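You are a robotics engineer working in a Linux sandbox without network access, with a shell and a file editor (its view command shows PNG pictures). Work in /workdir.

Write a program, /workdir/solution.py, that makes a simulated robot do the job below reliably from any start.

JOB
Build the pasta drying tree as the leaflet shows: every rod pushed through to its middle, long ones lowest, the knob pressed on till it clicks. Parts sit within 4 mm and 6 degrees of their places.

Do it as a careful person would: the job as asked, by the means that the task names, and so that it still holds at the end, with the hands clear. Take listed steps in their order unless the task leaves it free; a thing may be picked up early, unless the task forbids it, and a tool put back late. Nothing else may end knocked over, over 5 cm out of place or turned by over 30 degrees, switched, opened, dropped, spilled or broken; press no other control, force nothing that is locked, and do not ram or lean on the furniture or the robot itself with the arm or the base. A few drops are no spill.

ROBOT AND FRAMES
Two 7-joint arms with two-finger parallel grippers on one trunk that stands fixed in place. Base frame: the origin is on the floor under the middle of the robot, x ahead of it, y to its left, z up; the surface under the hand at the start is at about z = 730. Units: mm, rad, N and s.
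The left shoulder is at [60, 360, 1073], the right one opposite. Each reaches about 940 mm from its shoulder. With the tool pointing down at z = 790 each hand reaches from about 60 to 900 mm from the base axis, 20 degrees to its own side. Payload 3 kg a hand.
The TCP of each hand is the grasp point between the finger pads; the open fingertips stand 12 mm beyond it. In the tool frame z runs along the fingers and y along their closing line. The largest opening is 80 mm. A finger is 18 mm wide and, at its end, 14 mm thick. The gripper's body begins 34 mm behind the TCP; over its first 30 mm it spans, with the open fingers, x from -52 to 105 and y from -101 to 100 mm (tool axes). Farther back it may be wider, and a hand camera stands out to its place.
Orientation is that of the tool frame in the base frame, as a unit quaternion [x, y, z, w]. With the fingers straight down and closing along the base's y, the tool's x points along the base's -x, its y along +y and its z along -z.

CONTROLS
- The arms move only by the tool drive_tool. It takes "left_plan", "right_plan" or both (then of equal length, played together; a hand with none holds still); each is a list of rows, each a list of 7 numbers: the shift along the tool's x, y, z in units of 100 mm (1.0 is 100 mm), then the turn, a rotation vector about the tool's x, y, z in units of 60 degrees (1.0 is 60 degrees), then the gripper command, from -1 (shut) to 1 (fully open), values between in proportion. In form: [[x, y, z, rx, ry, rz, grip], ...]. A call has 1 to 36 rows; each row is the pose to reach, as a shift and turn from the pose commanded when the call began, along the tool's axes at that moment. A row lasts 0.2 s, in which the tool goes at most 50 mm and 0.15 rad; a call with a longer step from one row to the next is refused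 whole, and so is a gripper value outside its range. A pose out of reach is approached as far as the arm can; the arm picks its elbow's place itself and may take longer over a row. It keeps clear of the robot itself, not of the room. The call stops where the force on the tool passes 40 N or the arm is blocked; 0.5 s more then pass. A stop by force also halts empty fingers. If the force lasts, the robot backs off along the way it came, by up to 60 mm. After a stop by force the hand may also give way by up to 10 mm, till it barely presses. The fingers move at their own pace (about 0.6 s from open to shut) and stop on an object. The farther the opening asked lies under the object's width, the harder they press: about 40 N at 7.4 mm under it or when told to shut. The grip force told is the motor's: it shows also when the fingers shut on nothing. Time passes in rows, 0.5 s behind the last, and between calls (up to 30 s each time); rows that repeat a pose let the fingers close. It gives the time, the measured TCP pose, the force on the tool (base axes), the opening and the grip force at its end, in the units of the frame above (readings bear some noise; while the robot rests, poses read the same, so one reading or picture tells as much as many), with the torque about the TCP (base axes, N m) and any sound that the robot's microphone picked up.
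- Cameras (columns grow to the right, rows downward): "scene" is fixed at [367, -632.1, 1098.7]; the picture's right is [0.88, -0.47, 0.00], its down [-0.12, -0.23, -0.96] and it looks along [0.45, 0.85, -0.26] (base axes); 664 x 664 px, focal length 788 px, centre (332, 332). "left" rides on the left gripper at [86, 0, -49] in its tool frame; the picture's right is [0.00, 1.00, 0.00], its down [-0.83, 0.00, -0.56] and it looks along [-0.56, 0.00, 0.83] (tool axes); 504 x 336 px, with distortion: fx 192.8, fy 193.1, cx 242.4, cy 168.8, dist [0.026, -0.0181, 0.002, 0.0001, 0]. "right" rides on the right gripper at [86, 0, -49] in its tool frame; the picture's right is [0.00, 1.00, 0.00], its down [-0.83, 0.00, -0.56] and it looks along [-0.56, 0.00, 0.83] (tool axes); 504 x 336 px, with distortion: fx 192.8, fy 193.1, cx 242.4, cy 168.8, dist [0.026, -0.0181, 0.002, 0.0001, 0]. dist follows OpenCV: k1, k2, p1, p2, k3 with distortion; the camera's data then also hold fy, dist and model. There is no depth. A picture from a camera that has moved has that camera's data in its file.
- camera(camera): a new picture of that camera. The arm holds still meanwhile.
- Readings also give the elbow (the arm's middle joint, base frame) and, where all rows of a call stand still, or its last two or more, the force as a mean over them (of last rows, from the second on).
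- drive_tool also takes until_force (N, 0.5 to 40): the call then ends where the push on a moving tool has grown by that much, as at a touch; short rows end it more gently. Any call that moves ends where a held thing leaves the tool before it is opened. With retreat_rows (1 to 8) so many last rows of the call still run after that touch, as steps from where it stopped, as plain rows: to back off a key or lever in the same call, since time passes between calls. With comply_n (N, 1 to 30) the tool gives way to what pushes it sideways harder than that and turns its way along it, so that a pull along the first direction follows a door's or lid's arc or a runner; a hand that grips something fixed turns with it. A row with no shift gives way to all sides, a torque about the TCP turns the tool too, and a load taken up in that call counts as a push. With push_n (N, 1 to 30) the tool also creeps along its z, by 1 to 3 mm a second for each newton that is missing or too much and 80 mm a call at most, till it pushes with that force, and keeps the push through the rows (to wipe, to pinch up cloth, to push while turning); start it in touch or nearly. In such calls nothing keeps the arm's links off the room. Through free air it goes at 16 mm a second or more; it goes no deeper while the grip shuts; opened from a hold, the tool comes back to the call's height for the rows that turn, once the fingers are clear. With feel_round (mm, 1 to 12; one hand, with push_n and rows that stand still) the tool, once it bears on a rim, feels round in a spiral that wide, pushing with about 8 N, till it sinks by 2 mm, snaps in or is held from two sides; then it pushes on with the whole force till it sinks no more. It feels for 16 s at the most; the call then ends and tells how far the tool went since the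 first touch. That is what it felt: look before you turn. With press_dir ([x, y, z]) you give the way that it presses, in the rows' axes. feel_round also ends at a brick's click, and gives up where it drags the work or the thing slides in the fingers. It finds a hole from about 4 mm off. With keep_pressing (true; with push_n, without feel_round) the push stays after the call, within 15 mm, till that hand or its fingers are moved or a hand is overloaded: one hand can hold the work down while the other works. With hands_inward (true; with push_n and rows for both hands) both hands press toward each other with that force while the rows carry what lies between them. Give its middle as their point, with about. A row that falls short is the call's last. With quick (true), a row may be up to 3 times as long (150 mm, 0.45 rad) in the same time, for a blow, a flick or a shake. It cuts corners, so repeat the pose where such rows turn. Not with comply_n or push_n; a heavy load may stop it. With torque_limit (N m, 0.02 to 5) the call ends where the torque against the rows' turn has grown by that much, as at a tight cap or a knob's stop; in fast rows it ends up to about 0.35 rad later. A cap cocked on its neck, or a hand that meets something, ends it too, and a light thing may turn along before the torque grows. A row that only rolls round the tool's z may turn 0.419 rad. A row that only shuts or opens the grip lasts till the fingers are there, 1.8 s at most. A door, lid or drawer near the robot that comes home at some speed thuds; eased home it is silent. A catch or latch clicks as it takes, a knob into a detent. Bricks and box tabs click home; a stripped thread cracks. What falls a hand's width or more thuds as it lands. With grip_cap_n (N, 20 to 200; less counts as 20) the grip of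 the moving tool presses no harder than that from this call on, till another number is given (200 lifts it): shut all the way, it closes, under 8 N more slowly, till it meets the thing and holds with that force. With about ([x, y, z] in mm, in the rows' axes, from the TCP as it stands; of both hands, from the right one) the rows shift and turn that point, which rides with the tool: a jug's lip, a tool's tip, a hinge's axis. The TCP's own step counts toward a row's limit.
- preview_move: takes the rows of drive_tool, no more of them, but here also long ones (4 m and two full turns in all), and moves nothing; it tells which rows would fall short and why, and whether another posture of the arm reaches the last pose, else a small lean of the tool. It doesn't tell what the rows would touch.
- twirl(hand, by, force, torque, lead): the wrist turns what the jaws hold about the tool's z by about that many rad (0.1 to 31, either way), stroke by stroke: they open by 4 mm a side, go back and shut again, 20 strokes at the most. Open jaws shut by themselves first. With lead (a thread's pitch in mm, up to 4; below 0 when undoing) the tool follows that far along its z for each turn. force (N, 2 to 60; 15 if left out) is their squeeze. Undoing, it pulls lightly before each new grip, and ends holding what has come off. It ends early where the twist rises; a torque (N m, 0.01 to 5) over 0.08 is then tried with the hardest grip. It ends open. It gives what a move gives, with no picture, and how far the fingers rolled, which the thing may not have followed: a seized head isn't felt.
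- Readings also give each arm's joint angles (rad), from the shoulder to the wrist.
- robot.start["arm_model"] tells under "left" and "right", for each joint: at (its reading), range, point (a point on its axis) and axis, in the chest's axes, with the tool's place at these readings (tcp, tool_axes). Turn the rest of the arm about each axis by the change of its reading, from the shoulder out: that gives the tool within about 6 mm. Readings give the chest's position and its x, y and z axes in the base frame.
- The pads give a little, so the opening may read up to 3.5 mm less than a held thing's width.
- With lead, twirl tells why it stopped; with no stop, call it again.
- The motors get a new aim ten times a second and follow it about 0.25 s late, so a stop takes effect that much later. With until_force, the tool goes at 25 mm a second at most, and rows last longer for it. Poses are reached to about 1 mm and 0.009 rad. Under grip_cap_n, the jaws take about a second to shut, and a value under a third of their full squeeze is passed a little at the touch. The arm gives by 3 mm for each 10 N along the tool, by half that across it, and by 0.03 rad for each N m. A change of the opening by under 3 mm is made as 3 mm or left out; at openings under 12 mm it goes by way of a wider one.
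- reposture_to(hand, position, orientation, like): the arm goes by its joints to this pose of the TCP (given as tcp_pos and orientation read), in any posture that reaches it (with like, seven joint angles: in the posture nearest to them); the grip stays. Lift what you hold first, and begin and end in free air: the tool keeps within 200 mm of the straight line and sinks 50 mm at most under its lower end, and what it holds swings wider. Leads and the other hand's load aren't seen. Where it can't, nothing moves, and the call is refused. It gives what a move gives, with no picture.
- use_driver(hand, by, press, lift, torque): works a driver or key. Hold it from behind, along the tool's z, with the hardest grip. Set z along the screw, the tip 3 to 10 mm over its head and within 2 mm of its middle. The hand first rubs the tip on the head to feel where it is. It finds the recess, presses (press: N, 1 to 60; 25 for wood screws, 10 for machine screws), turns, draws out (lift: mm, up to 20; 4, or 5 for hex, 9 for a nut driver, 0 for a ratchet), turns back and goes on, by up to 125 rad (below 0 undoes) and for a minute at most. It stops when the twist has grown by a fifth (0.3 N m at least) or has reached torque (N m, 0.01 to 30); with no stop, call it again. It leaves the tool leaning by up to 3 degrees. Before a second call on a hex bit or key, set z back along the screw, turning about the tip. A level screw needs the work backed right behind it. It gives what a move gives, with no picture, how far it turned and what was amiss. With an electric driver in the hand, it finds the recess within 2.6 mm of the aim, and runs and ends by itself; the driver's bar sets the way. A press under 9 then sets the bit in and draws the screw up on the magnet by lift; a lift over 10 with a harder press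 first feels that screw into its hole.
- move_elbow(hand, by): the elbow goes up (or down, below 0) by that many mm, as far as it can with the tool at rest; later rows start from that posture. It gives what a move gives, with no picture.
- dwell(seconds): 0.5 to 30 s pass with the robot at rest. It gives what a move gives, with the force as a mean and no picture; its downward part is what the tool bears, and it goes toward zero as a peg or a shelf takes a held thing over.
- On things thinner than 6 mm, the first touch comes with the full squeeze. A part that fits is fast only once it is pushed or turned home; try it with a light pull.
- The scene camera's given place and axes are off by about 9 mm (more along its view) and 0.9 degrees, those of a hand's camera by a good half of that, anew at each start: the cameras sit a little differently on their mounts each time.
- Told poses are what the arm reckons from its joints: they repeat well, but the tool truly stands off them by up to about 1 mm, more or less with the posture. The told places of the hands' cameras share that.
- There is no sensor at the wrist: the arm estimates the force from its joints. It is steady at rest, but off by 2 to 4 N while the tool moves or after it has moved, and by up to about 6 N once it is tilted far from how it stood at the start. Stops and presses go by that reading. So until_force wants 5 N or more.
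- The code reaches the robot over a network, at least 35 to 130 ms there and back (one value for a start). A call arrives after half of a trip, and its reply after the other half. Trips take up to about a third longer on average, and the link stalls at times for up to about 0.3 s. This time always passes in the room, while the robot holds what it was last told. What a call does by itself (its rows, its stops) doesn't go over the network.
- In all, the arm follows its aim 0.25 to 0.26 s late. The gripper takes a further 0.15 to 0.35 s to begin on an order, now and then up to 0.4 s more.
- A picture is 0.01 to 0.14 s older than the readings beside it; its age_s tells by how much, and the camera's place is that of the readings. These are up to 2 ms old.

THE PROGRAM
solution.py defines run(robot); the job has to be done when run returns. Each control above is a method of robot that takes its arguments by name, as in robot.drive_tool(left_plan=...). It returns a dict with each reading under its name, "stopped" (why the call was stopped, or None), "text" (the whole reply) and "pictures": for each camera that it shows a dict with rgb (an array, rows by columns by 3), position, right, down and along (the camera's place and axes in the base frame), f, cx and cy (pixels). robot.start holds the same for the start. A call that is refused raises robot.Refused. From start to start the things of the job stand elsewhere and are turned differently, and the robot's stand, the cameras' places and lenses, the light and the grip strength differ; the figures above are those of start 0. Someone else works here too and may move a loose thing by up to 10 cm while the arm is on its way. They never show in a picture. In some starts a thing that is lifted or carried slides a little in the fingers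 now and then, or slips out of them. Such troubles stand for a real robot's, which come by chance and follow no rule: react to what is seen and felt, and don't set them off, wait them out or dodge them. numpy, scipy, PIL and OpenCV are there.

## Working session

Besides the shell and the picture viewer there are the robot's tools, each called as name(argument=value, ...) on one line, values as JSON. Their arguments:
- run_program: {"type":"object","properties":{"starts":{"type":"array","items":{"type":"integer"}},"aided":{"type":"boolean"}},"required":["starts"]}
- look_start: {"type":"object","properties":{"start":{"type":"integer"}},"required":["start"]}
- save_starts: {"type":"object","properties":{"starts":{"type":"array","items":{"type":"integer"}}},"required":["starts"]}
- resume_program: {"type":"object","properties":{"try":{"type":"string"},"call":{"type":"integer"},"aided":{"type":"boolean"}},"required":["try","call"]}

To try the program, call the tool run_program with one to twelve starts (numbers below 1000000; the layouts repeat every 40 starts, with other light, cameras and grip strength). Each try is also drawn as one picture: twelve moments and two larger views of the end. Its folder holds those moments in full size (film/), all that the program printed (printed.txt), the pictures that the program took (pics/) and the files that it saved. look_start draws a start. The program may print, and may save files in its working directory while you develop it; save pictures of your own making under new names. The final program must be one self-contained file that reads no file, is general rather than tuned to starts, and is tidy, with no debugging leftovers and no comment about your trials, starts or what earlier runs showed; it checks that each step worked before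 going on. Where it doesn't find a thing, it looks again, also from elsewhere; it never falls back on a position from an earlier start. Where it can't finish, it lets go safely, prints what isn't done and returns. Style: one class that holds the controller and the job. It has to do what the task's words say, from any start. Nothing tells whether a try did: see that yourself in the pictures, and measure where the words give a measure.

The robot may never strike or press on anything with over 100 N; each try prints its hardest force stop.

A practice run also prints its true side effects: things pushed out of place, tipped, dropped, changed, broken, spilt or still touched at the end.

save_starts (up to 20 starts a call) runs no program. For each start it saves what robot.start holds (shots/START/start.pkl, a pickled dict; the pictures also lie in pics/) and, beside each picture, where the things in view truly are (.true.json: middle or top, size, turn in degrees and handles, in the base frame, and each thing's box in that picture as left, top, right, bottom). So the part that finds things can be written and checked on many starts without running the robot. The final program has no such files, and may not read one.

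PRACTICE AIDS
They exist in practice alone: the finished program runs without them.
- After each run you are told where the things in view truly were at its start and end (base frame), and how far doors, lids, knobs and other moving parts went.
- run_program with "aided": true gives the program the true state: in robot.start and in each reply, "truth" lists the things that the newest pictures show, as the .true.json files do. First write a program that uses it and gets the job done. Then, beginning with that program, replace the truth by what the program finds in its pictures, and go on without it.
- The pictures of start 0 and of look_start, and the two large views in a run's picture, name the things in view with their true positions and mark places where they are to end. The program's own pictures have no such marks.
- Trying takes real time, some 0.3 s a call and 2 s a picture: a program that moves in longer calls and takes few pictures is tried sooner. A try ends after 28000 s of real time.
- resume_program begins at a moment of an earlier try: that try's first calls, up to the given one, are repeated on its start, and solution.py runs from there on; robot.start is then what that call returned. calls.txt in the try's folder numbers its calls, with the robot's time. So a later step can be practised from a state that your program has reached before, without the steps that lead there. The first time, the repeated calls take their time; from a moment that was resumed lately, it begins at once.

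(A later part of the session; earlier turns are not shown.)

```bash
cd /workdir && cat dev/p1_base.py
```

```text
"""Builds the pasta drying tree: post into the foot, six rods from the bottom up, knob on top.

Units are mm, rad and N. A pose is a 4 x 4 matrix in the robot's base frame.
"""
import contextlib
import functools
import heapq
import itertools
import re
from types import SimpleNamespace

import cv2
import numpy as np
from scipy import ndimage
from scipy.sparse import csgraph
from scipy.spatial.distance import cdist
from scipy.spatial.transform import Rotation

X, Y, Z = np.eye(3)
DEG = np.pi / 180
SIDES = ("left", "right")
CAMERAS = (*SIDES, "scene")
Setback = RuntimeError  # Raised where a step did not work and the parts have to be looked at again.

# ---------------------------------------------------------------- the kit
# Foot: origin in the middle of its top, x along the long side of the socket.
FOOT_HALF, FOOT_HEIGHT = 70.0, 30.0
SOCKET_HALF, SOCKET_BEVEL = (14.25, 10.25), 2.0
# Post: origin on the shoulder that rests on the foot, z up to the peg, x as the foot's.
POST_HALF, POST_LENGTH = 16.0, 210.0
TENON_HALF, TENON_LENGTH = (14.0, 10.0), 24.0
PEG_RADIUS, PEG_LENGTH = 5.0, 12.0
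BORE_RADIUS, BORE_BEVEL = 5.3, 1.7
# The bores from the bottom up: height, the post's axis that they follow, and their rod's colour.
BORES = ((80.0, 1, "green"), (102.0, 0, "green"), (124.0, 1, "yellow"),
         (146.0, 0, "yellow"), (168.0, 1, "red"), (190.0, 0, "red"))
# Rod: origin in its middle, z along it.
ROD_RADIUS, ROD_TIP, ROD_BEVEL = 5.0, 30.0, 1.5
ROD_LENGTH = {"green": 260.0, "yellow": 220.0, "red": 180.0}
# Knob: origin in the middle of its bored end, z to its tip; outline as (z, radius).
KNOB_OUTLINE = np.array([(0, 12.1), (14, 12.1), (22, 15.8), (30, 15.1), (38, 8.3), (41.2, 1.5)])
KNOB_BALL = 26.0
ROUND = ("knob", *ROD_LENGTH)
TABLE_Z, BOARD_Z = 730.0, 742.0
BOARD_HALF = (150.0, 370.0)
# Board: origin in the middle of its top. On it stand a wooden holder and the rack's two rails (centre, half size).
BOARD_FITTINGS = (((29, 200, 10), (30, 28, 10)), ((58, -245, 6), (5, 118, 9)), ((-58, -245, 6), (5, 118, 9)))
# Leaflet: origin in the middle of its lower edge, x away from the reader.
LEAFLET_SIZE, LEAFLET_LEAN = (420.0, 297.0), 27 * DEG

# ---------------------------------------------------------------- poses


def among(thing, things):
    return any(thing is other for other in things)


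def unit(v):
    v = np.asarray(v, float)
    return v / np.linalg.norm(v, axis=-1, keepdims=True)


def pose(position=(0, 0, 0), axes=np.eye(3)):
    T = np.eye(4)
    T[:3, :3], T[:3, 3] = axes, position
    return T


def turn(axis, angle):
    return pose(axes=Rotation.from_rotvec(np.asarray(axis, float) * angle).as_matrix())


def frame(position, z, x):
    """The pose with this z axis whose x axis is nearest to x."""
    z = unit(z)
    x = unit(x - z * np.dot(x, z))
    return pose(position, np.c_[x, np.cross(z, x), z])


def inv(T):
    return np.linalg.inv(T)


def apply(T, points):
    return np.asarray(points, float) @ T[:3, :3].T + T[:3, 3]


def shifted(T, shift):
    return pose(shift) @ T


def nudge(step):
    """The pose of a shift step[:3] and a rotation vector step[3:]."""
    return pose(step[:3], Rotation.from_rotvec(step[3:]).as_matrix())


def step_of(T):
    return np.r_[T[:3, 3], Rotation.from_matrix(T[:3, :3]).as_rotvec()]


def apart(A, B):
    """Distance and angle between two poses."""
    step = step_of(inv(A) @ B)
    return np.linalg.norm(step[:3]), np.linalg.norm(step[3:])


def between(A, B, share):
    return A @ nudge(step_of(inv(A) @ B) * share)


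def angle_between(a, b):
    return np.arccos(np.clip(np.dot(unit(a), unit(b)), -1, 1))


def swing(a, b):
    """The least turn that takes direction a to direction b."""
    axis = np.cross(a, b)
    return turn(axis / max(np.linalg.norm(axis), 1e-12), angle_between(a, b))


# ---------------------------------------------------------------- the arms
# Joint angles are those of the right arm; the left one reads the odd joints with the other sign.
JOINT_SIGN = {"left": np.array([-1, 1, -1, 1, -1, 1, -1]), "right": np.ones(7)}
LINKS = ((0, 0, 0), (0, 0, 0), (0, 0, 316), (82.5, 0, 0), (-82.5, 0, 384), (0, 0, 0), (-88, 0, 107))
FLANGE_TO_TCP = 100.0
MOUNT = pose((86, 0, -49.1), np.c_[Y, unit((-0.8269, 0, -0.5623)), unit((-0.5623, 0, 0.8269))])


def spin(axis, angles):
    """Rotation matrices about y (axis 1) or z (axis 2) for an array of angles."""
    R = np.zeros(np.shape(angles) + (3, 3))
    i, j = (axis + 1) % 3, (axis + 2) % 3
    R[..., axis, axis] = 1
    R[..., i, i] = R[..., j, j] = np.cos(angles)
    R[..., j, i] = np.sin(angles)
    R[..., i, j] = -R[..., j, i]
    return R


def link_poses(shoulder, q):
    """Poses of the seven links and of the tool, for any array of joint vectors."""
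    q = np.asarray(q, float)
    T = np.zeros(q.shape[:-1] + (8, 4, 4))
    T[..., 3, 3] = 1
    R, p = np.eye(3), shoulder
    for k, offset in enumerate(LINKS):
        p = p + R @ np.array(offset, float)
        R = R @ spin(2 - k % 2, q[..., k])
        T[..., k, :3, :3], T[..., k, :3, 3] = R, p
    T[..., 7, :3, :3], T[..., 7, :3, 3] = R, p + R[..., 2] * FLANGE_TO_TCP
    return T


def jacobian(links):
    """How the tool moves with each joint; shifts count in units of 300 mm."""
    axes = np.stack([links[..., k, :3, 2 - k % 2] for k in range(7)], -2)
    arms = links[..., 7:, :3, 3] - links[..., :7, :3, 3]
    return np.swapaxes(np.concatenate([np.cross(axes, arms) / 300, axes], -1), -1, -2)


def postures(arm, tool, step=2 * DEG):
    """All joint vectors within the joints' ranges that reach the tool pose, by the last joint."""
    q7 = np.tile(np.arange(arm.low[6], arm.high[6], step), 2)
    flipped = np.arange(len(q7)) >= len(q7) // 2
    R6 = tool[:3, :3] @ spin(2, -q7)
    wrist = tool[:3, 3] - arm.shoulder - R6 @ (LINKS[6] + Z * FLANGE_TO_TCP)
    upper, fore = np.add(LINKS[2], LINKS[3]), np.array(LINKS[4], float)
    bend = ((wrist ** 2).sum(1) - upper @ upper - fore @ fore) / (2 * np.linalg.norm(upper) * np.linalg.norm(fore))
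    q4 = angle_between(upper, fore) + np.arccos(np.clip(bend, -1, 1))
    in_fore = -(spin(1, -q4) @ upper + fore)
    in_wrist = -np.einsum("nji,nj->ni", R6, wrist)
    sine = -in_wrist[:, 1] / in_fore[:, 0]
    q5 = np.arcsin(np.clip(sine, -1, 1))
    q5 = np.where(flipped, np.pi - q5, q5)
    q6 = np.arctan2(in_fore[:, 0] * np.cos(q5), in_fore[:, 2]) - np.arctan2(in_wrist[:, 0], in_wrist[:, 2])
    R3 = R6 @ spin(1, -q6) @ spin(2, -q5) @ spin(1, -q4)
    q1, q3 = np.arctan2(R3[:, 1, 2], R3[:, 0, 2]), np.arctan2(R3[:, 2, 1], -R3[:, 2, 0])
    q = np.c_[q1, np.arccos(np.clip(R3[:, 2, 2], -1, 1)), q3, q4, q5, q6, q7][(abs(bend) < 1) & (abs(sine) < 1)]
    q = np.r_[q, q * (1, -1, 1, 1, 1, 1, 1) + np.pi * np.array((1, 0, 1, 0, 0, 0, 0))]
    q = (q - arm.low) % (2 * np.pi) + arm.low
    return q[(q < arm.high).all(1)]


def follow(arm, q, tools):
    """The joint vectors by which the arm follows these tool poses from q, or None if it can't."""
    path = []
    for tool in tools:
        for _ in range(12):
            links = link_poses(arm.shoulder, q)
            error = np.r_[(tool[:3, 3] - links[7, :3, 3]) / 300,
                          Rotation.from_matrix(tool[:3, :3] @ links[7, :3, :3].T).as_rotvec()]
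            if np.linalg.norm(error) < 3e-4:
                break
            J = jacobian(links)
            q = q + np.clip(J.T @ np.linalg.solve(J @ J.T + 2e-4 * np.eye(6), error), -0.3, 0.3)
        else:
            return None
        if (q < arm.low).any() or (q > arm.high).any():
            return None
        path.append(q)


def strain(arm, q):
    """How awkward postures are: joints near their ends, a stretched arm, an elbow low or inward."""
    room = np.minimum(q - arm.low, arm.high - q)
    elbow = link_poses(arm.shoulder, q)[..., 3, :3, 3] - arm.shoulder
    inward = -elbow[..., 1] * np.sign(arm.shoulder[1])
    return ((np.maximum(0.45 - room, 0) ** 2).sum(-1) * 12 + np.maximum(1.2 - q[..., 3], 0) ** 2 * 8
            + (np.maximum(inward - 130, 0) / 100) ** 2 + (np.maximum(120 - elbow[..., 2], 0) / 150) ** 2
            + 0.05 * (q[..., [0, 2]] ** 2).sum(-1) + 0.1 * q[..., 4] ** 2)


# ---------------------------------------------------------------- shapes and clearances
# The robot and what it holds are balls (x, y, z, radius); the room is made of rounded blocks.


def balls(xs, ys, zs, radius):
    return np.array([(x, y, z, radius) for x in xs for y in ys for z in zs], float)


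FINGER_PAD = np.r_[balls((-7, 0, 7), [2], (10, 3, -4), 2), balls((-7, 0, 7), [13.3], (10.5, 8, 5, 2, -1, -4), 2)]
FINGER = np.vstack([FINGER_PAD] + [balls((-5.5, 5.5), [y], [z], 5) for y, z in ((13, -12), (18, -18), (21, -24), (21, -30))])
PALM = np.vstack([
    balls((-9, 9), np.linspace(-92, 92, 15), [-43], 9), balls([0], np.linspace(-78, 78, 9), [-62], 24),
    balls([0], np.linspace(-72, 72, 7), [-85], 31), balls([0], (-90, 90), (-62, -82, -104), 15),
    balls([-44], (-8, 8), (-49, -62, -76), 9), balls([91], [0], [-66], 21),
    balls([45], [0], [-85], 10), balls([62], [0], [-78], 10),
    balls([0], [0], (-120, -160), 48), balls([0], (-60, 60), [-122], 33)])
ARM = {2: balls([0], [0], (-190, -90, 0), 70), 3: balls([0], (-35, 35), [0], 68),
       4: np.r_[balls([0], [0], (-290, -210), 68), balls([0], (-55, 55), (-130, -65, 0), 56)],
       5: np.r_[balls([-44], [0], [0], 55), balls([-88], [0], (-35, 10), 52)]}


def hand_balls(opening):
    finger = FINGER + (0, opening / 2, 0, 0)
    return np.vstack([finger, finger * (1, -1, 1, 1), PALM])


def moved_balls(T, shape):
    """The balls of a shape at one pose or at an array of poses."""
    centres = shape[:, :3] @ np.swapaxes(T[..., :3, :3], -1, -2) + T[..., None, :3, 3]
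    return np.concatenate([centres, np.broadcast_to(shape[:, 3:], centres.shape[:-1] + (1,))], -1)


def arm_balls(links):
    return np.concatenate([moved_balls(links[..., k, :, :], shape) for k, shape in ARM.items()], -2)


def block(T, centre, half, radius=0.0):
    return T @ pose(centre), np.array(half, float), radius


def clearance(shape, blocks):
    """The least gap between balls (last two axes) and blocks; below 0 where they overlap."""
    least = np.full(shape.shape[:-2], 500.0)
    for T, half, radius in blocks:
        out = abs((shape[..., :3] - T[:3, 3]) @ T[:3, :3]) - half
        gap = np.linalg.norm(np.maximum(out, 0), axis=-1) + np.minimum(out.max(-1), 0)
        least = np.minimum(least, (gap - shape[..., 3]).min(-1) - radius)
    return least


def arm_blocks(arm, q):
    """An arm with room to spare, as the other one sees it."""
    links = link_poses(arm.shoulder, q)
    return [block(links[7], (-10, 0, -72), (22, 82, 20), 22),
            block(links[7], (0, 0, -10), (4, max(arm.opening, arm.width) / 2 + 18, 16), 10),
            block(links[7], (60, 0, -70), (30, 0, 0), 26), block(links[7], (0, 0, -185), (0, 0, 55), 65),
            block(links[5], (-30, 0, 0), (30, 0, 0), 95), block(links[4], (0, 0, -190), (0, 0, 190), 100),
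            block(links[2], (0, 0, -150), (0, 0, 150), 100)]


def finger_blocks(tool, width):
    return [shape for side in (1, -1) for shape in (
        block(tool, (0, side * (width / 2 + 9), 2), (9, 6, 10), 1.5),
        block(tool @ pose((0, side * (width / 2 + 11), -6)) @ turn(X, side * 25 * DEG), (0, 0, -16), (10.5, 6, 18), 1.5))]


def part_blocks(kind, T):
    if kind == "board":
        return [block(T, (0, 0, -10), (*BOARD_HALF, 10))] + [block(T, centre, half) for centre, half in BOARD_FITTINGS]
    if kind == "foot":
        return [block(T, (0, 0, -FOOT_HEIGHT / 2), (FOOT_HALF, FOOT_HALF, FOOT_HEIGHT / 2))]
    if kind == "leaflet":
        return [block(T @ turn(Y, LEAFLET_LEAN), (1, 0, LEAFLET_SIZE[1] / 2), (1, LEAFLET_SIZE[0] / 2, LEAFLET_SIZE[1] / 2))]
    if kind == "post":
        return [block(T, (0, 0, POST_LENGTH / 2), (POST_HALF, POST_HALF, POST_LENGTH / 2)),
                block(T, (0, 0, -TENON_LENGTH / 2), (*TENON_HALF, TENON_LENGTH / 2)),
                block(T, (0, 0, POST_LENGTH), (0, 0, PEG_LENGTH - PEG_RADIUS), PEG_RADIUS)]
    if kind == "knob":
        return [block(T, (0, 0, KNOB_BALL), (0, 0, 0), 15.5), block(T, (0, 0, 8), (3, 3, 1), 9)]
    return [block(T, (0, 0, 0), (0, 0, ROD_LENGTH[kind] / 2 - 3), ROD_RADIUS)]


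def middle_of(kind, T):
    return apply(T, {"post": POST_LENGTH / 2, "knob": KNOB_BALL}.get(kind, 0) * Z)


def part_balls(kind):
    if kind == "post":
        return np.vstack([balls((-10, 10), (-10, 10), np.linspace(6, POST_LENGTH - 6, 14), 6.5),
                          balls((-8, 8), (-4, 4), [6 - TENON_LENGTH], 6), balls([0], [0], [POST_LENGTH + 7], 5)])
    if kind == "knob":
        return np.r_[balls([0], [0], [KNOB_BALL], 15), balls((-5, 5), (-5, 5), [6], 6)]
    half = ROD_LENGTH[kind] / 2 - ROD_RADIUS
    return balls([0], [0], np.linspace(-half, half, int(half / 5)), ROD_RADIUS)


# ---------------------------------------------------------------- steps and grasps
# A step: the kind of part, what takes it, its place on that, and how far it slides in along its -z.
STEPS = [SimpleNamespace(name="the post into the foot", kind="post", base="foot", place=np.eye(4), depth=TENON_LENGTH),
         *(SimpleNamespace(name=f"a {kind} rod into bore {number}", kind=kind, base="post", depth=ROD_LENGTH[kind] / 2 + POST_HALF,
                           place=frame(height * Z, np.eye(3)[axis], Z)) for number, (height, axis, kind) in enumerate(BORES, 1)),
         SimpleNamespace(name="the knob onto the post", kind="knob", base="post", place=pose(POST_LENGTH * Z), depth=PEG_LENGTH)]
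KIT = {"post": 1, "green": 2, "yellow": 2, "red": 2, "knob": 1}
GRIP_WIDTH = {"post": (26, 35), "knob": (20, 44), **dict.fromkeys(ROD_LENGTH, (5, 13))}
HOVER, LIFT, STAND_OFF = 80.0, 55.0, 28.0


def symmetries(kind):
    """The turns that leave a part looking the same."""
    spins = [turn(Z, angle * DEG) for angle in range(0, 360, 180 if kind == "post" else 15)]
    return spins + [turn(X, np.pi) @ T for T in spins if kind in ROD_LENGTH]


def misfit(step, base, T):
    """How far a part at T stands out of its place along the way in, how far aside, and by what angle."""
    local = inv(base @ step.place) @ T
    position, axis = local[:3, 3], local[:3, 2]
    if step.kind in ROD_LENGTH:
        return position[2], np.linalg.norm(np.cross(position, axis)), np.arccos(min(abs(axis[2]), 1))
    twist = np.arccos(min(abs(local[0, 0]), 1)) if step.kind == "post" else 0
    return position[2], np.linalg.norm(position[:2]), max(angle_between(axis, Z), twist)


def grasp(at, camera_side, tilt, back, opening, cost, section=np.eye(4)):
    """A tool pose in a part's frame: from the section's +x side at this height, tilted to point at the -z end."""
    T = section @ frame(at * Z, -X, camera_side * Z) @ turn(Y, -camera_side * tilt * DEG) @ pose(-back * Z)
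    return SimpleNamespace(pose=T, opening=opening, cost=cost)


def squared(T):
    """The pose of a rod or the post in the tool's frame once the pads have set it square between them."""
    face = max(T[:3, :2].T, key=lambda axis: abs(axis[1]))
    nearest = pose(T[:3, 3] - T[:3, 2] * (T[:3, 2] @ T[:3, 3]))
    T = nearest @ swing(face, Y * np.sign(face[1])) @ inv(nearest) @ T
    return shifted(T, -T[1, 3] * Y)


def post_sections():
    """Ways of the jaws round the post's square: pose, how far the tool stands back, opening and cost.

    At the end of its reach the hand has to lean; then one fingertip meets a face, and the other pad
    overlaps the far upper edge. Where room is short, that fingertip shoves the post aside a little.
    """
    sections = [(np.eye(4), back, 2 * (POST_HALF + slack), (back / 8) ** 2 + (9 - slack) / 4) for back in (2, 7) for slack in (9, 5)]
    leans = [(lean, 0) for lean in (8, 13, 17, 20, 23, 26)] + list(itertools.product((23, 26, 29), (4, 7, 10)))
    for (lean, shove), overlap, way in itertools.product(leans, (2, 4.5, 8, 12), (1, -1)):
        cos, sin = np.cos(lean * DEG), np.sin(lean * DEG)
        tip = np.array((POST_HALF + 2, POST_HALF - (overlap + (2 * POST_HALF + 2) * sin) / cos))
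        near, far = tip @ (cos, -sin), POST_HALF * (cos + sin) + 3
        section = pose(-way * shove * Y) @ turn(Z, way * lean * DEG) @ pose(way * (near - far) / 2 * Y)
        sections.append((section, 12 + tip @ (sin, cos), near + far, 1 + lean / 7 + 12 / overlap + shove / 5))
    return sections


@functools.cache
def grasps_of(kind):
    if kind == "post":
        return [grasp(at, side, tilt, back, opening, cost + ((at - 105) / 45) ** 2 + ((tilt - 15) / 40) ** 2 + (side < 0) * 0.3,
                      turn(Z, face * DEG) @ section)
                for k, (section, back, opening, cost) in enumerate(post_sections())
                for at, side, tilt, face in itertools.product(
                    (18, 40, 62, 84, 106, 130, 155, 185), (1, -1), range(-30, 61, 15) if k < 4 else (-15, 0, 15), (0, 90))]
    if kind == "knob":
        ways = ((0, KNOB_BALL, 31, 0), (-25, KNOB_BALL, 35, 4), (25, KNOB_BALL, 35, 4), (90, 20.5, 41, 5))
        return [grasp(0, side, tilt, back, width + 2 * slack,
                      cost + ((tilt - 30 * (skew < 90)) / 35) ** 2 + (back / 5) ** 2 + (9 - slack) / 4,
                      pose(at * Z) @ turn(X, skew * DEG))
                for (skew, at, width, cost), side, tilt, back, slack in itertools.product(
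                    ways, (1, -1), (-50, -30, *range(-10, 71, 10)), (1, 4, 7.5), (9, 5))]
    return [grasp(at, 1, tilt, back, 2 * ROD_RADIUS + 2 * slack,
                  ((at - 80) / 25) ** 2 + ((tilt - 15) / 10) ** 2 + ((back - 3) / 4) ** 2 + (9 - slack) / 4)
            for at, tilt, back, slack in itertools.product((66, 80, 96, 112), (6, 15, 27), (3, 6, 8.5, 10), (9, 5))
            if at < ROD_LENGTH[kind] / 2 - 8]


def tightness(gap, ample):
    """The cost of a small clearance."""
    return np.where(gap > 0.3, 6 * np.maximum(1 - gap / ample, 0) ** 2, np.inf)


def least_strain(arm, tool):
    return strain(arm, postures(arm, tool, 5 * DEG)).min(initial=np.inf)


def cheapest(searches):
    """The result and cost of the cheapest search, or None. A search is a cost so far and a generator
    that yields further costs and returns its result; it is run only while it is the cheapest."""
    heap = [(cost, k, search) for k, (cost, search) in enumerate(searches) if cost < np.inf]
    heapq.heapify(heap)
    while heap:
        cost, k, search = heapq.heappop(heap)
        try:
            cost += next(search)
        except StopIteration as end:
            return end.value, cost
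        if cost < np.inf:
            heapq.heappush(heap, (cost, k, search))
    return None, np.inf
```

```bash
cd /workdir && cat dev/p2_vision.py
```

```text
# ---------------------------------------------------------------- edge models
# An edge sample is a row: point, tangent, the normals of the two faces that meet there, the way out
# of its tone, its tone, and when it shows: as an outline only, with either face, or with both faces.
OUTLINE, CREASE, INLAY = range(3)
TONES = ("wood", "white", "dark", "red", "green", "yellow")


def samples(point, tangent, face_a, face_b, tone, shows, out=None):
    vectors = np.broadcast_arrays(point, tangent, face_a, face_b, np.add(face_a, face_b) if out is None else out)
    rows = np.concatenate(vectors, -1).reshape(-1, 15)
    return np.c_[rows, np.tile((TONES.index(tone), shows), (len(rows), 1))]


def box_edges(centre, half, tone, spacing, trim=1.5, shows=CREASE):
    rows = []
    for k, a, b in itertools.product(range(3), (-1, 1), (-1, 1)):
        along, face_a, face_b = np.roll(np.eye(3), -k, 0) * ((1,), (a,), (b,))
        if half[k] > trim:
            run = np.linspace(trim - half[k], half[k] - trim, int(2 * half[k] / spacing) + 2)
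            rows.append(samples(centre + (face_a + face_b) * half + run[:, None] * along, along, face_a, face_b, tone, shows))
    return np.vstack(rows)


def ring(count, offset=0.0):
    angles = (np.arange(count) + offset) * 2 * np.pi / count
    return np.c_[np.cos(angles), np.sin(angles), np.zeros(count)]


def turned_edges(outline, tones, spacings):
    """Edges of a turned piece; its outline (z, radius) has a tone and a spacing for each stretch."""
    outline = np.array(outline, float)
    slopes = unit(np.diff(outline, axis=0))
    faces = [lambda out, s=s: out * s[0] - Z * s[1] for s in slopes]
    rows, out, coarse = [], ring(36), ring(24)
    for k, (tone, spacing) in enumerate(zip(tones, np.broadcast_to(spacings, len(tones)))):
        count = max(int((outline[k + 1, 0] - outline[k, 0]) / spacing + 0.5), 0)
        for share in (np.arange(count) + 0.5) / max(count, 1):
            z, radius = outline[k] + share * (outline[k + 1] - outline[k])
            rows.append(samples(out * radius + z * Z, Z * slopes[k, 0] + out * slopes[k, 1],
                                faces[k](ring(36, -0.5)), faces[k](ring(36, 0.5)), tone, OUTLINE))
        if k and np.cross(np.r_[slopes[k - 1], 0], np.r_[slopes[k], 0])[2] < 0:
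            rows.append(samples(coarse * outline[k, 1] + outline[k, 0] * Z, np.cross(Z, coarse),
                                faces[k - 1](coarse), faces[k](coarse), tone, OUTLINE))
    return np.vstack(rows)


def pit_edges(wall, out, up, bevel):
    """Where the dark of a bevelled hole ends: below the bevel, or on the rim where that hides the bevel."""
    return np.r_[samples(wall - up * bevel, np.cross(up, out), up, unit(up - out), "dark", INLAY, out),
                 samples(wall + out * bevel, np.cross(up, out), up, unit(up - out), "dark", OUTLINE, out)]


def bore_mouths():
    """Poses of the twelve bore mouths on the post, z out of the face."""
    return [frame(height * Z + side * POST_HALF * np.eye(3)[axis], side * np.eye(3)[axis], Z)
            for height, axis, _ in BORES for side in (1, -1)]


def edges_of(kind):
    if kind == "board":
        return box_edges(-Z * (BOARD_Z - TABLE_Z) / 2, (*BOARD_HALF, (BOARD_Z - TABLE_Z) / 2), "dark", 12, 20, OUTLINE)
    if kind == "leaflet":
        sheet = box_edges(Z * LEAFLET_SIZE[1] / 2, (0.2, LEAFLET_SIZE[0] / 2, LEAFLET_SIZE[1] / 2), "white", 12, 5, OUTLINE)
        sheet[:, :15] = (sheet[:, :15].reshape(-1, 3) @ turn(Y, LEAFLET_LEAN)[:3, :3].T).reshape(-1, 15)
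        return sheet
    if kind == "foot":
        rim = box_edges(0 * Z, (*SOCKET_HALF, 0), "dark", 2, 2)
        rim = rim[rim[:, 14] > 0]
        return np.r_[box_edges(-Z * FOOT_HEIGHT / 2, (FOOT_HALF, FOOT_HALF, FOOT_HEIGHT / 2), "white", 4, 3),
                     pit_edges(rim[:, :3], rim[:, 12:15] - Z, Z, SOCKET_BEVEL)]
    if kind == "post":
        peg = [(POST_LENGTH + 1, PEG_RADIUS), (POST_LENGTH + PEG_LENGTH - 1.2, PEG_RADIUS),
               (POST_LENGTH + PEG_LENGTH, PEG_RADIUS - 1.2), (POST_LENGTH + PEG_LENGTH, 0)]
        rows = [box_edges(Z * POST_LENGTH / 2, (POST_HALF, POST_HALF, POST_LENGTH / 2), "wood", 4),
                turned_edges(peg, ["wood"] * 3, 3)]
        tenon = box_edges(-Z * TENON_LENGTH / 2, (*TENON_HALF, TENON_LENGTH / 2), "wood", 3, 2.5, OUTLINE)
        rows.append(tenon[tenon[:, 2] < -1])
        rows += [pit_edges(apply(mouth, ring(16) * BORE_RADIUS), ring(16) @ mouth[:3, :3].T, mouth[:3, 2], BORE_BEVEL)
                 for mouth in bore_mouths()]
        return np.vstack(rows)
    if kind == "knob":
        return turned_edges([(0, 0), *KNOB_OUTLINE], ["red"] * len(KNOB_OUTLINE), 2.5)
    end, tip = ROD_LENGTH[kind] / 2, ROD_LENGTH[kind] / 2 - ROD_TIP
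    half = [(tip, ROD_RADIUS), (end - ROD_BEVEL, ROD_RADIUS), (end, ROD_RADIUS - ROD_BEVEL), (end, 0)]
    outline = [(-z, radius) for z, radius in half[::-1]] + half
    return np.vstack([turned_edges(outline, [kind] * 3 + ["wood"] + [kind] * 3, (2.5,) * 3 + (5,) + (2.5,) * 3)]
                     + [samples(ring(24) * ROD_RADIUS + side * tip * Z, np.cross(Z, ring(24)), ring(24), ring(24), kind, INLAY, -side * Z)
                        for side in (1, -1)])


EDGES = {kind: edges_of(kind) for kind in ("board", "leaflet", "foot", "post", "knob", *ROD_LENGTH)}

# ---------------------------------------------------------------- pictures
# Whatever a fit may move is a node with a pose. A chain of nodes leads from the base frame to a camera
# or to a part; a "stand" is a hand at the time of a picture.
GAMMA = 1.5  # With this power of the pixel values a blurred edge stays in its place.


def ramp(value, low, high):
    return np.clip((value - low) / (high - low), 0, 1)


def tones_of(rgb):
    """How much each pixel looks like each of the TONES."""
    hue, saturation, value = cv2.split(cv2.cvtColor(cv2.GaussianBlur(np.float32(rgb), (0, 0), 0.7), cv2.COLOR_RGB2HSV))
    hue = (hue + 60) % 360 - 60
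    coloured = ramp(saturation * value, 0.035, 0.08)
    return np.dstack([
        ramp(hue, 12, 20) * ramp(hue, 48, 41) * ramp(saturation, 0.12, 0.28) * coloured,
        ramp(saturation, 0.4, 0.24) * ramp(value, 0.28, 0.5),
        ramp(value, 0.5, 0.3),
        ramp(hue, -35, -20) * ramp(hue, 16, 9) * ramp(saturation, 0.35, 0.55) * coloured,
        ramp(hue, 70, 90) * ramp(hue, 170, 150) * ramp(saturation, 0.2, 0.38) * coloured,
        ramp(hue, 38, 43) * ramp(hue, 75, 65) * ramp(saturation, 0.35, 0.55) * ramp(value, 0.15, 0.3)]).astype(np.float32)


def make_view(picture, chain, stands, screens):
    rgb = np.asarray(picture["rgb"], np.float32) / 255
    return SimpleNamespace(rgb=rgb ** GAMMA, tones=tones_of(rgb * chain[-1].gain), chain=chain, stands=stands, screens=screens,
                           focal=np.array((picture["f"], picture.get("fy", picture["f"]))),
                           centre=np.array((picture["cx"], picture["cy"])), dist=np.array(picture.get("dist", [0.0] * 5)))


def balance_white(views, neutral):
    """Sets the gains of the views' camera so that these points come out grey."""
    colours = []
    for view in views:
        pixels, seen = project(view, neutral)
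        colours.append(read(cv2.blur(view.rgb, (3, 3)), pixels[None])[0][seen] ** (1 / GAMMA) + 1e-3)
    colours = np.vstack(colours)
    colours = colours[(colours.max(1) < 0.98) & (colours.min(1) > 0.55 * colours.max(1))]
    if len(colours) > 20:
        gain = views[0].chain[-1].gain = 1 / np.median(colours / colours.mean(1, keepdims=True), 0)
        for view in views:
            view.tones = tones_of(view.rgb ** (1 / GAMMA) * gain)


def told_pose(picture):
    return frame(picture["position"], picture["along"], np.array(picture["right"]))


def end_of(chain):
    return np.linalg.multi_dot([np.eye(4), np.eye(4)] + [node.pose for node in chain])


def chain_of(part, view):
    return [part] if part.hand is None else [view.stands[part.hand.side], part]


def project(view, points):
    """Pixels of points in the base frame, and which of them are in the picture."""
    local = apply(inv(end_of(view.chain)), points)
    x, y = np.moveaxis(np.clip(local[..., :2] / np.maximum(local[..., 2:], 1), -2, 2), -1, 0)
    k1, k2, p1, p2, k3 = view.dist
    r2 = x * x + y * y
    radial = 1 + r2 * (k1 + r2 * (k2 + r2 * k3))
    pixels = view.centre + view.focal * np.stack([x * radial + 2 * p1 * x * y + p2 * (r2 + 2 * x * x),
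                                                  y * radial + 2 * p2 * x * y + p1 * (r2 + 2 * y * y)], -1)
    inside = (local[..., 2] > 15) & (r2 < 2.7) & (pixels > 2).all(-1) & (pixels < np.array(view.rgb.shape[1::-1]) - 3).all(-1)
    return pixels, inside


def rays_of(view, pixels):
    lens = np.array([(view.focal[0], 0, view.centre[0]), (0, view.focal[1], view.centre[1]), Z])
    flat = cv2.undistortPoints(np.reshape(pixels, (-1, 1, 2)).astype(float), lens, view.dist)[:, 0]
    return unit(np.c_[flat, np.ones(len(flat))]) @ end_of(view.chain)[:3, :3].T


def read(image, pixels):
    """The image's values at a two-dimensional array of pixels."""
    return cv2.remap(image, pixels.astype(np.float32), None, cv2.INTER_LINEAR, borderMode=cv2.BORDER_REPLICATE)


def hidden(eye, points, blocks):
    """Which points lie in or behind the blocks."""
    covered = np.zeros(points.shape[:-1], bool)
    for T, half, radius in blocks:
        start, way = (eye - T[:3, 3]) @ T[:3, :3], (points - eye) @ T[:3, :3] + 1e-9
        if (abs(start) > half + radius).any():
            a, b = (-half - radius - start) / way, (half + radius - start) / way
            enter, leave = np.minimum(a, b).max(-1), np.maximum(a, b).min(-1)
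            covered |= (enter < leave) & (enter < 1) & (leave > 0)
    return covered


def showing(view, part, scenery):
    """The edge samples of a part that the view should show; other parts of the scenery may hide some."""
    T, eye = end_of(chain_of(part, view)), end_of(view.chain)[:3, 3]
    edges = EDGES[part.kind]
    sight = apply(inv(T), eye) - edges[:, :3]
    distance = np.linalg.norm(sight, axis=1)
    facing = np.einsum("nfk,nk->nf", edges[:, 6:12].reshape(-1, 2, 3), sight) / distance[:, None]
    front = facing > 0
    thin = (front & (facing * 30 * view.focal[0] < 4 * distance[:, None])).any(1)
    face_on = facing[:, 0] > 0.3
    chosen = np.choose(edges[:, 16].astype(int), (front[:, 0] != front[:, 1], front.any(1) & ~thin, face_on & front[:, 1]))
    if part.kind != "board":
        chosen &= face_on | (edges[:, 15] != TONES.index("dark"))
    edges = edges[chosen & (abs((sight * edges[:, 3:6]).sum(1)) < 0.998 * distance)]
    points = apply(T, edges[:, :3])
    screens = view.screens + [(B, half, radius + 0.8) for other in scenery if other is not part and other.kind != "board"
                              for B, half, radius in part_blocks(other.kind, end_of(chain_of(other, view)))]
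    seen = project(view, points)[1] & ~hidden(eye, points, screens)
    if part.kind == "post":
        seen &= (edges[:, 16] == INLAY) | ~hidden(eye, points, [(*part_blocks("post", T)[0][:2], -0.1)])
    if part.kind == "knob":
        ball, way = KNOB_BALL * Z - edges[:, :3], unit(apply(inv(T), eye) - edges[:, :3])
        seen &= ((ball * way).sum(1) < 0) | (np.linalg.norm(np.cross(ball, way), axis=1) > 13)
    return edges[seen]


def match_edges(view, part, edges, reach):
    """For each edge sample: its point, how its pixel moves across the edge with that point, how far off
    the picture's edge is, how clear that edge is (0 to 1), and its share among samples that crowd it.

    The unit is a pixel; close by it is more.
    """
    T = end_of(chain_of(part, view))
    points = apply(T, edges[:, :3])
    pixels = project(view, points)[0]
    slope = np.stack([project(view, points + 0.05 * axis)[0] - pixels for axis in np.eye(3)], -1) / 0.05
    along = unit(np.einsum("nij,nj->ni", slope, edges[:, 3:6] @ T[:3, :3].T) + 1e-9)
    across = along[:, ::-1] * (1, -1)
    across *= np.sign(np.einsum("ni,nij,nj->n", across, slope, edges[:, 12:15] @ T[:3, :3].T) + 1e-12)[:, None]
    stride = np.maximum(0.7 * np.linalg.norm(np.einsum("ni,nij->nj", across, slope), axis=1, keepdims=True), 1)
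    offsets = np.arange(-int(2 * reach) - 7, int(2 * reach) + 8) / 2
    line = pixels[:, None] + offsets[:, None] * (across * stride)[:, None]
    colour = sum(read(view.rgb, line + shift * along[:, None]) for shift in (-1, 0, 1)) / 3
    change = np.linalg.norm(ndimage.gaussian_filter1d(colour, 1.2, axis=1, order=1), axis=-1)
    contrast = change / (ndimage.gaussian_filter1d(colour.max(-1), 2, axis=1) + 0.02) ** (1 - 1 / GAMMA)
    tones = read(view.tones, line)
    tone = np.take_along_axis(tones, edges[:, 15, None, None].astype(int), 2)[..., 0]
    if part.hand and part.kind in ROD_LENGTH:  # Seen lengthwise, a rod may glare.
        grazing = abs(unit(points - end_of(view.chain)[:3, 3]) @ T[:3, 2] * edges[:, 5]) > 0.85
        tone = np.minimum(tone + grazing[:, None] * tones[..., TONES.index("white")], 1)
    inner, outer = np.roll(tone, 3, 1), np.roll(tone, -3, 1)
    plain = np.isin(edges[:, 15], (TONES.index("wood"), TONES.index("white")))[:, None]
    clear = contrast / (contrast + 0.03) * (0.15 + 0.85 * inner) * (1 - np.where(plain, 0.35, 0.7) * outer)
    peak = (change >= np.roll(change, 1, 1)) & (change > np.roll(change, -1, 1)) & (abs(offsets) <= reach + 0.5)
    best = np.argmax(peak * clear * np.exp(-0.5 * (offsets / reach) ** 2), 1).clip(1, len(offsets) - 2)
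    rows = np.arange(len(best))
    before, here, after = (change[rows, best + k] for k in (-1, 0, 1))
    off = offsets[best] + 0.25 * np.clip((after - before) / np.maximum(2 * here - before - after, 1e-6), -1, 1)
    share = 1 / np.maximum(1 - cdist(pixels, pixels) / 2, 0).sum(1)
    return points, np.einsum("ni,nij->nj", across, slope) / stride, off, clear[rows, best] * peak[rows, best], share


def fit(views, parts, free, scenery=(), reaches=(6, 4, 2.5, 1.5, 1.5)):
    """Moves the free nodes till the parts' edges lie on those of the views.

    free pairs each node with how far it may shift along and turn about its parent's axes.
    """
    means = [getattr(node, "told", node.pose) for node, _ in free]
    weights = np.concatenate([np.asarray(leeway, float) ** -2 for _, leeway in free])
    slot = {id(node): 6 * k for k, (node, _) in enumerate(free)}
    for reach in reaches:
        rows, misses, clarity = [np.zeros((0, len(weights)))], [[]], [[]]
        for view, part in itertools.product(views, parts):
            edges = showing(view, part, scenery)
            if not len(edges):
                continue
            points, slope, off, clear, share = match_edges(view, part, edges, reach)
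            J = np.zeros((len(points), len(weights)))
            for sign, chain in ((1, chain_of(part, view)), (-1, view.chain)):
                for k, node in enumerate(chain):
                    if id(node) in slot:
                        axes, pivot = end_of(chain[:k])[:3, :3], end_of(chain[:k + 1])[:3, 3]
                        J[:, slot[id(node)]:slot[id(node)] + 6] += sign * np.c_[slope @ axes, np.cross(points - pivot, slope) @ axes]
            rows.append(J), misses.append(off), clarity.append(clear * share)
        J, off, clear = np.vstack(rows), np.concatenate(misses), np.concatenate(clarity)
        drift = np.concatenate([np.r_[node.pose[:3, 3] - mean[:3, 3], step_of(node.pose @ inv(mean))[3:]]
                                for (node, _), mean in zip(free, means)])
        step = np.zeros(len(weights))
        for width in (reach, reach / 2, reach / 3, reach / 3):
            weight = clear / (1 + ((off - J @ step) / width) ** 2) ** 2 / width
            step = np.linalg.solve(J.T @ (J * weight[:, None]) + np.diag(weights), J.T @ (weight * off) - weights * drift)
        for (node, _), move in zip(free, step.reshape(-1, 6)):
            node.pose = pose(node.pose[:3, 3] + move[:3], nudge(move)[:3, :3] @ node.pose[:3, :3])
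    for (node, _), mean in zip(free, means):
        if getattr(node, "kind", None) in ROUND:
            node.pose = frame(node.pose[:3, 3], node.pose[:3, 2], mean[:3, 0])


def support(views, part, scenery=(), reach=1.0):
    """How well the views bear out a part's pose (0 to 1), and by how many edge samples."""
    total, count = 0.0, 0.0
    for view in views:
        edges = showing(view, part, scenery)
        if len(edges):
            off, clear, share = match_edges(view, part, edges, 1.5 * reach)[2:]
            total, count = total + share @ (clear * np.exp(-0.5 * (off / reach) ** 2)), count + share.sum()
    return total / (count + 10), round(count)


def credit(views, part):
    """A factor for choosing among poses: a knob's neck has to look red where it stands out from the ball."""
    total, count = 2.0, 2
    for view in views if part.kind == "knob" else ():
        T, eye = end_of(chain_of(part, view)), end_of(view.chain)[:3, 3]
        neck = apply(T, ring(8) * 8 + 3 * Z)
        pixels, seen = project(view, neck)
        seen &= ~hidden(eye, neck, view.screens)
        seen &= np.linalg.norm(np.cross(apply(T, KNOB_BALL * Z) - eye, unit(neck - eye)), axis=1) > 16
        total, count = total + seen @ read(view.tones, pixels[None])[0, :, TONES.index("red")], count + seen.sum()
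    return 0.3 + 0.7 * total / count


# ---------------------------------------------------------------- finding things
FLAT = (15, 15, 0.05, 1e-4, 1e-4, 0.1)
FREE = (8, 8, 8, 0.2, 0.2, 0.2)
PINCHED = (8, 0.4, 8, 0.001, 0.2, 0.005)
RESTING = (6, 6, 0.7, 0.01, 0.01, 0.15)
STANDING = {"foot": (2, 2, 0.3, 0.003, 0.003, 0.02), "post": (2, 2, 0.4, 0.01, 0.01, 0.01)}
STAND = (0.6, 0.6, 0.6, 0.002, 0.002, 0.002)
# The least support with which a part counts as found, and as seen where it is expected.
FOUND = {"knob": 0.22, **dict.fromkeys(("foot", "post", *ROD_LENGTH), 0.32)}
SEEN = {kind: 0.8 * level for kind, level in FOUND.items()}


def new_part(kind, T):
    return SimpleNamespace(kind=kind, pose=T, hand=None)


def best_place(views, mix, height, pattern, yaws):
    """The level pose at this height where a pattern of rectangles (centre, half size, weight) best meets
    a mix of tones, and its score."""
    cell = 4.0
    grid = np.dstack(np.meshgrid(np.arange(350, 1400, cell), np.arange(-700, 900, cell), [height], indexing="ij"))
    total, count = 0.0, 0.3
    for view in views:
        pixels, seen = project(view, grid)
        seen &= ~hidden(end_of(view.chain)[:3, 3], grid, view.screens)
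        total, count = total + seen * read(view.tones @ np.float32([mix.get(tone, 0) for tone in TONES]), pixels), count + seen
    span = int(max(np.hypot(*np.add(np.abs(centre), half)) for centre, half, _ in pattern) / cell)
    around = np.moveaxis(np.mgrid[-span:span + 1, -span:span + 1], 0, -1) * cell
    best = (-np.inf, None)
    for yaw in yaws:
        local = around @ turn(Z, yaw)[:2, :2]
        patches = [(abs(local - centre) < half).all(-1) for centre, half, _ in pattern]
        kernel = sum(patch * weight / patch.sum() for patch, (_, _, weight) in zip(patches, pattern))
        score = cv2.filter2D(total / count, -1, kernel, borderType=cv2.BORDER_CONSTANT)
        at = np.unravel_index(score.argmax(), score.shape)
        best = max(best, (score[at], pose(grid[at]) @ turn(Z, yaw)), key=lambda pair: pair[0])
    return best


def bands(half, offset, width, weight):
    """Four rectangles along the sides of a rectangle."""
    return ([((side * (half[0] + offset), 0), (width / 2, half[1]), weight / 4) for side in (1, -1)]
            + [((0, side * (half[1] + offset)), (half[0], width / 2), weight / 4) for side in (1, -1)])


def find_foot(views):
    pattern = bands((55, 55), -10, 40, 1) + bands((FOOT_HALF, FOOT_HALF), 25, 20, -1)
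    score, T = best_place(views, {"white": 1, "dark": -1}, BOARD_Z + FOOT_HEIGHT / 2, pattern, np.arange(-45, 45, 5) * DEG)
    return new_part("foot", shifted(T, Z * FOOT_HEIGHT / 2)) if score > 0.6 else None


def find_board(views):
    pattern = bands(BOARD_HALF, -12, 20, 1) + bands(BOARD_HALF, 15, 20, -1) + [((0, 0), BOARD_HALF, 1)]
    score, T = best_place(views, {"dark": 1, "wood": -1}, BOARD_Z - 3, pattern, np.arange(-30, 31, 1.5) * DEG)
    return new_part("board", shifted(T, 3 * Z)) if score > 0.8 else None


def find_leaflet(views):
    half = LEAFLET_SIZE[0] / 2
    pattern = [((30, 0), (26, half), 1), ((-20, 0), (16, half), -0.6)] + [((20, side * (half + 35)), (20, 20), -0.2) for side in (1, -1)]
    score, T = best_place(views, {"white": 1, "wood": -1, "dark": -0.3}, TABLE_Z, pattern, np.arange(-45, 46, 3) * DEG)
    leaflet = new_part("leaflet", T)
    fit(views, [leaflet], [(leaflet, FLAT)], (), (12, 8, 6, 4, 3, 2))
    return leaflet if support(views, leaflet, (), 2)[0] > 0.15 else None


def pit_map(view):
    """How much each pixel looks like a bore: a small dark spot in wood."""
    size = int(22 * view.focal[0] / max(np.linalg.norm(end_of(view.chain)[:3, 3] - (800, 150, 780)), 250)) | 1
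    disc = cv2.getStructuringElement(cv2.MORPH_ELLIPSE, (size, size))
    light = cv2.GaussianBlur(view.rgb[..., 0], (0, 0), 0.7) + 0.01
    darker = 1 - light / cv2.morphologyEx(light, cv2.MORPH_CLOSE, disc)
    return ramp(darker, 0.3, 0.8) * ramp(cv2.blur(view.tones[..., TONES.index("wood")], (size, size)), 0.25, 0.5)


def spots(views, maps, areas, most):
    """Points on which blobs of several views agree, the surest first; areas bounds a blob's square mm."""
    lines = []
    for view, image in zip(views, maps):
        _, _, stats, centres = cv2.connectedComponentsWithStats((image > 0.45).astype(np.uint8))
        keep = (stats[1:, cv2.CC_STAT_AREA] >= 4) & (stats[1:, cv2.CC_STAT_AREA] < 6000)
        if keep.any():
            camera, rays = end_of(view.chain), rays_of(view, centres[1:][keep])
            lines.append((camera[:3, 3], rays, stats[1:, cv2.CC_STAT_AREA][keep] * (rays @ camera[:3, 2]) ** 3 / view.focal[0] ** 2))
    points = [np.zeros((0, 3))]
    for (eye_a, a, size_a), (eye_b, b, size_b) in itertools.combinations(lines, 2):
        cosine, base_a, base_b = a @ b.T, (a @ (eye_b - eye_a))[:, None], b @ (eye_b - eye_a)
        far_a = (base_a - cosine * base_b) / (1.000001 - cosine ** 2)
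        far_b = cosine * far_a - base_b
        on_a, on_b = eye_a + a[:, None] * far_a[..., None], eye_b + b * far_b[..., None]
        good = (np.linalg.norm(on_a - on_b, axis=-1) < 4) & (abs(cosine) < 0.985) & (far_a > 0) & (far_b > 0)
        for area in (size_a[:, None] * far_a ** 2, size_b * far_b ** 2):
            good &= (area > areas[0]) & (area < areas[1])
        points.append((on_a + on_b)[good] / 2)
    points = np.vstack(points)
    points = points[(abs(points - (750, 100, 870)) < (400, 850, 143)).all(1)]
    found = []
    while len(points) and len(found) < most:
        near = np.linalg.norm(points[:, None] - points, axis=-1) < 5
        group = near[near.sum(1).argmax()]
        found.append(points[group].mean(0))
        points = points[np.linalg.norm(points - found[-1], axis=1) > 7]
    return found


def probe(views, maps, points, normals=None):
    """How far the maps bear out sets of points (sets, points, 3), summed over the views that face them."""
    total = 0.0
    for view, image in zip(views, maps):
        eye = end_of(view.chain)[:3, 3]
        pixels, seen = project(view, points)
        seen &= ~hidden(eye, points, view.screens)
        if normals is not None:
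            seen &= (unit(eye - points) * normals).sum(-1) > 0.35
        total = total + (seen * (read(image, pixels) - 0.25)).sum(1)
    return total


def post_guesses(views):
    maps = [pit_map(view) for view in views]
    guesses = []
    for a, b in itertools.permutations(spots(views, maps, (20, 260), 30), 2):
        if abs(np.linalg.norm(b - a) - (BORES[2][0] - BORES[0][0])) < 4:
            level = frame(a, b - a, Z if abs(unit(b - a)[2]) < 0.7 else X)
            guesses += [level @ turn(Z, roll) @ pose((1 - POST_HALF, 0, -height)) @ turn(Z, axis * np.pi / 2)
                        for roll in np.arange(12) * 30 * DEG for height, axis, _ in BORES[:4]]
    guesses = [T for T in guesses if TABLE_Z - 8 < (moved_balls(T, part_balls("post")) @ (0, 0, 1, -1)).min() < BOARD_Z + 40]
    if not guesses:
        return []
    mouths = np.array(guesses)[:, None] @ np.array(bore_mouths())
    score = probe(views, [cv2.dilate(image, np.ones((3, 3))) for image in maps], mouths[..., :3, 3] - mouths[..., :3, 2], mouths[..., :3, 2])
    return [guesses[k] for k in np.argsort(-score)]


def rod_guesses(views, kind):
    maps = [np.ascontiguousarray(view.tones[..., TONES.index(kind)]) for view in views]
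    return [frame((a + b) / 2, b - a, Z + 0.01 * X) for a, b in itertools.combinations(spots(views, maps, (60, 800), 12), 2)
            if abs(np.linalg.norm(b - a) - ROD_LENGTH[kind] + ROD_TIP) < 9]


def knob_guesses(views, scenery):
    maps = [np.ascontiguousarray(view.tones[..., TONES.index("red")]) for view in views]
    ways = [*(ring(8) - 0.09 * Z), Z]
    rods = [shape for rod in scenery if rod.kind == "red" and rod.hand is None for shape in part_blocks(rod.kind, rod.pose)]
    return [frame(spot, way, Z + 0.01 * X) @ pose(-22 * Z) for spot in spots(views, maps, (550, 2400), 12)
            if clearance(np.r_[spot, 0][None], rods) > 8 for way in ways]


def same_place(a, b):
    tilt = abs(a.pose[:3, 2] @ b.pose[:3, 2]) if a.kind in ROD_LENGTH else a.pose[:3, 2] @ b.pose[:3, 2]
    return np.linalg.norm(middle_of(a.kind, a.pose) - middle_of(b.kind, b.pose)) < 7 and tilt > 0.95


def find_parts(views, kind, scenery):
    """The parts of a kind that the views show and the scenery doesn't hold yet, the surest first."""
    guesses = post_guesses(views) if kind == "post" else knob_guesses(views, scenery) if kind == "knob" else rod_guesses(views, kind)
    tried, found = [other for other in scenery if other.kind == kind], []
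    for T in guesses:
        part = new_part(kind, T)
        if len(found) < 18 and not any(same_place(part, other) for other in tried):
            tried.append(new_part(kind, T))
            fit(views, [part], [(part, FREE)], scenery, (4, 3, 2, 1.5))
            part.support = support(views, part, scenery)[0]
            found.append(part)
    kept = [other for other in scenery if other.kind == kind]
    known = len(kept)
    for part in sorted(found, key=lambda part: -part.support * credit(views, part)):
        if part.support > FOUND[kind] and not any(same_place(part, other) for other in kept):
            kept.append(part)
    return kept[known:]


def other_poses(part):
    """Poses to which a part may have slid in the fingers, or with which it could be mistaken."""
    T = part.pose
    if part.kind == "knob":
        ball = pose(middle_of("knob", T))
        return [ball @ turn(Y if part.hand else Z, angle * DEG) @ inv(ball) @ T for angle in (-25, 25, -55, 55, -100, 100, 180)]
    if part.hand is None:
        return [T @ pose(shift * Z) for shift in (-9, 9)]
    return [turn(Y, angle * DEG) @ T @ pose(shift * Z) for angle in (0, -4, 4, -9, 9, -15, 15, -23, 23, -33, 33) for shift in (0, -9, 9)]


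def loosened(part, leeway=FREE):
    """A part with its leeway for a fit. A held rod or post is first set square between the pads, where it has to stay."""
    if part.hand and part.kind != "knob":
        part.pose, leeway = squared(part.pose), PINCHED
    return part, leeway


def refit(views, part, leeway, scenery, starts=()):
    """Fits a part from its pose and from other starts, keeps the best, and gives its support."""
    results = []
    for k, part.pose in enumerate([part.pose, *starts]):
        fit(views, [part], [loosened(part, leeway)], scenery)
        score = support(views, part, scenery)[0]
        results.append((score * credit(views, part) + 0.04 * (k == 0), score, part.pose))
    _, score, part.pose = max(results, key=lambda result: result[0])
    return score
```

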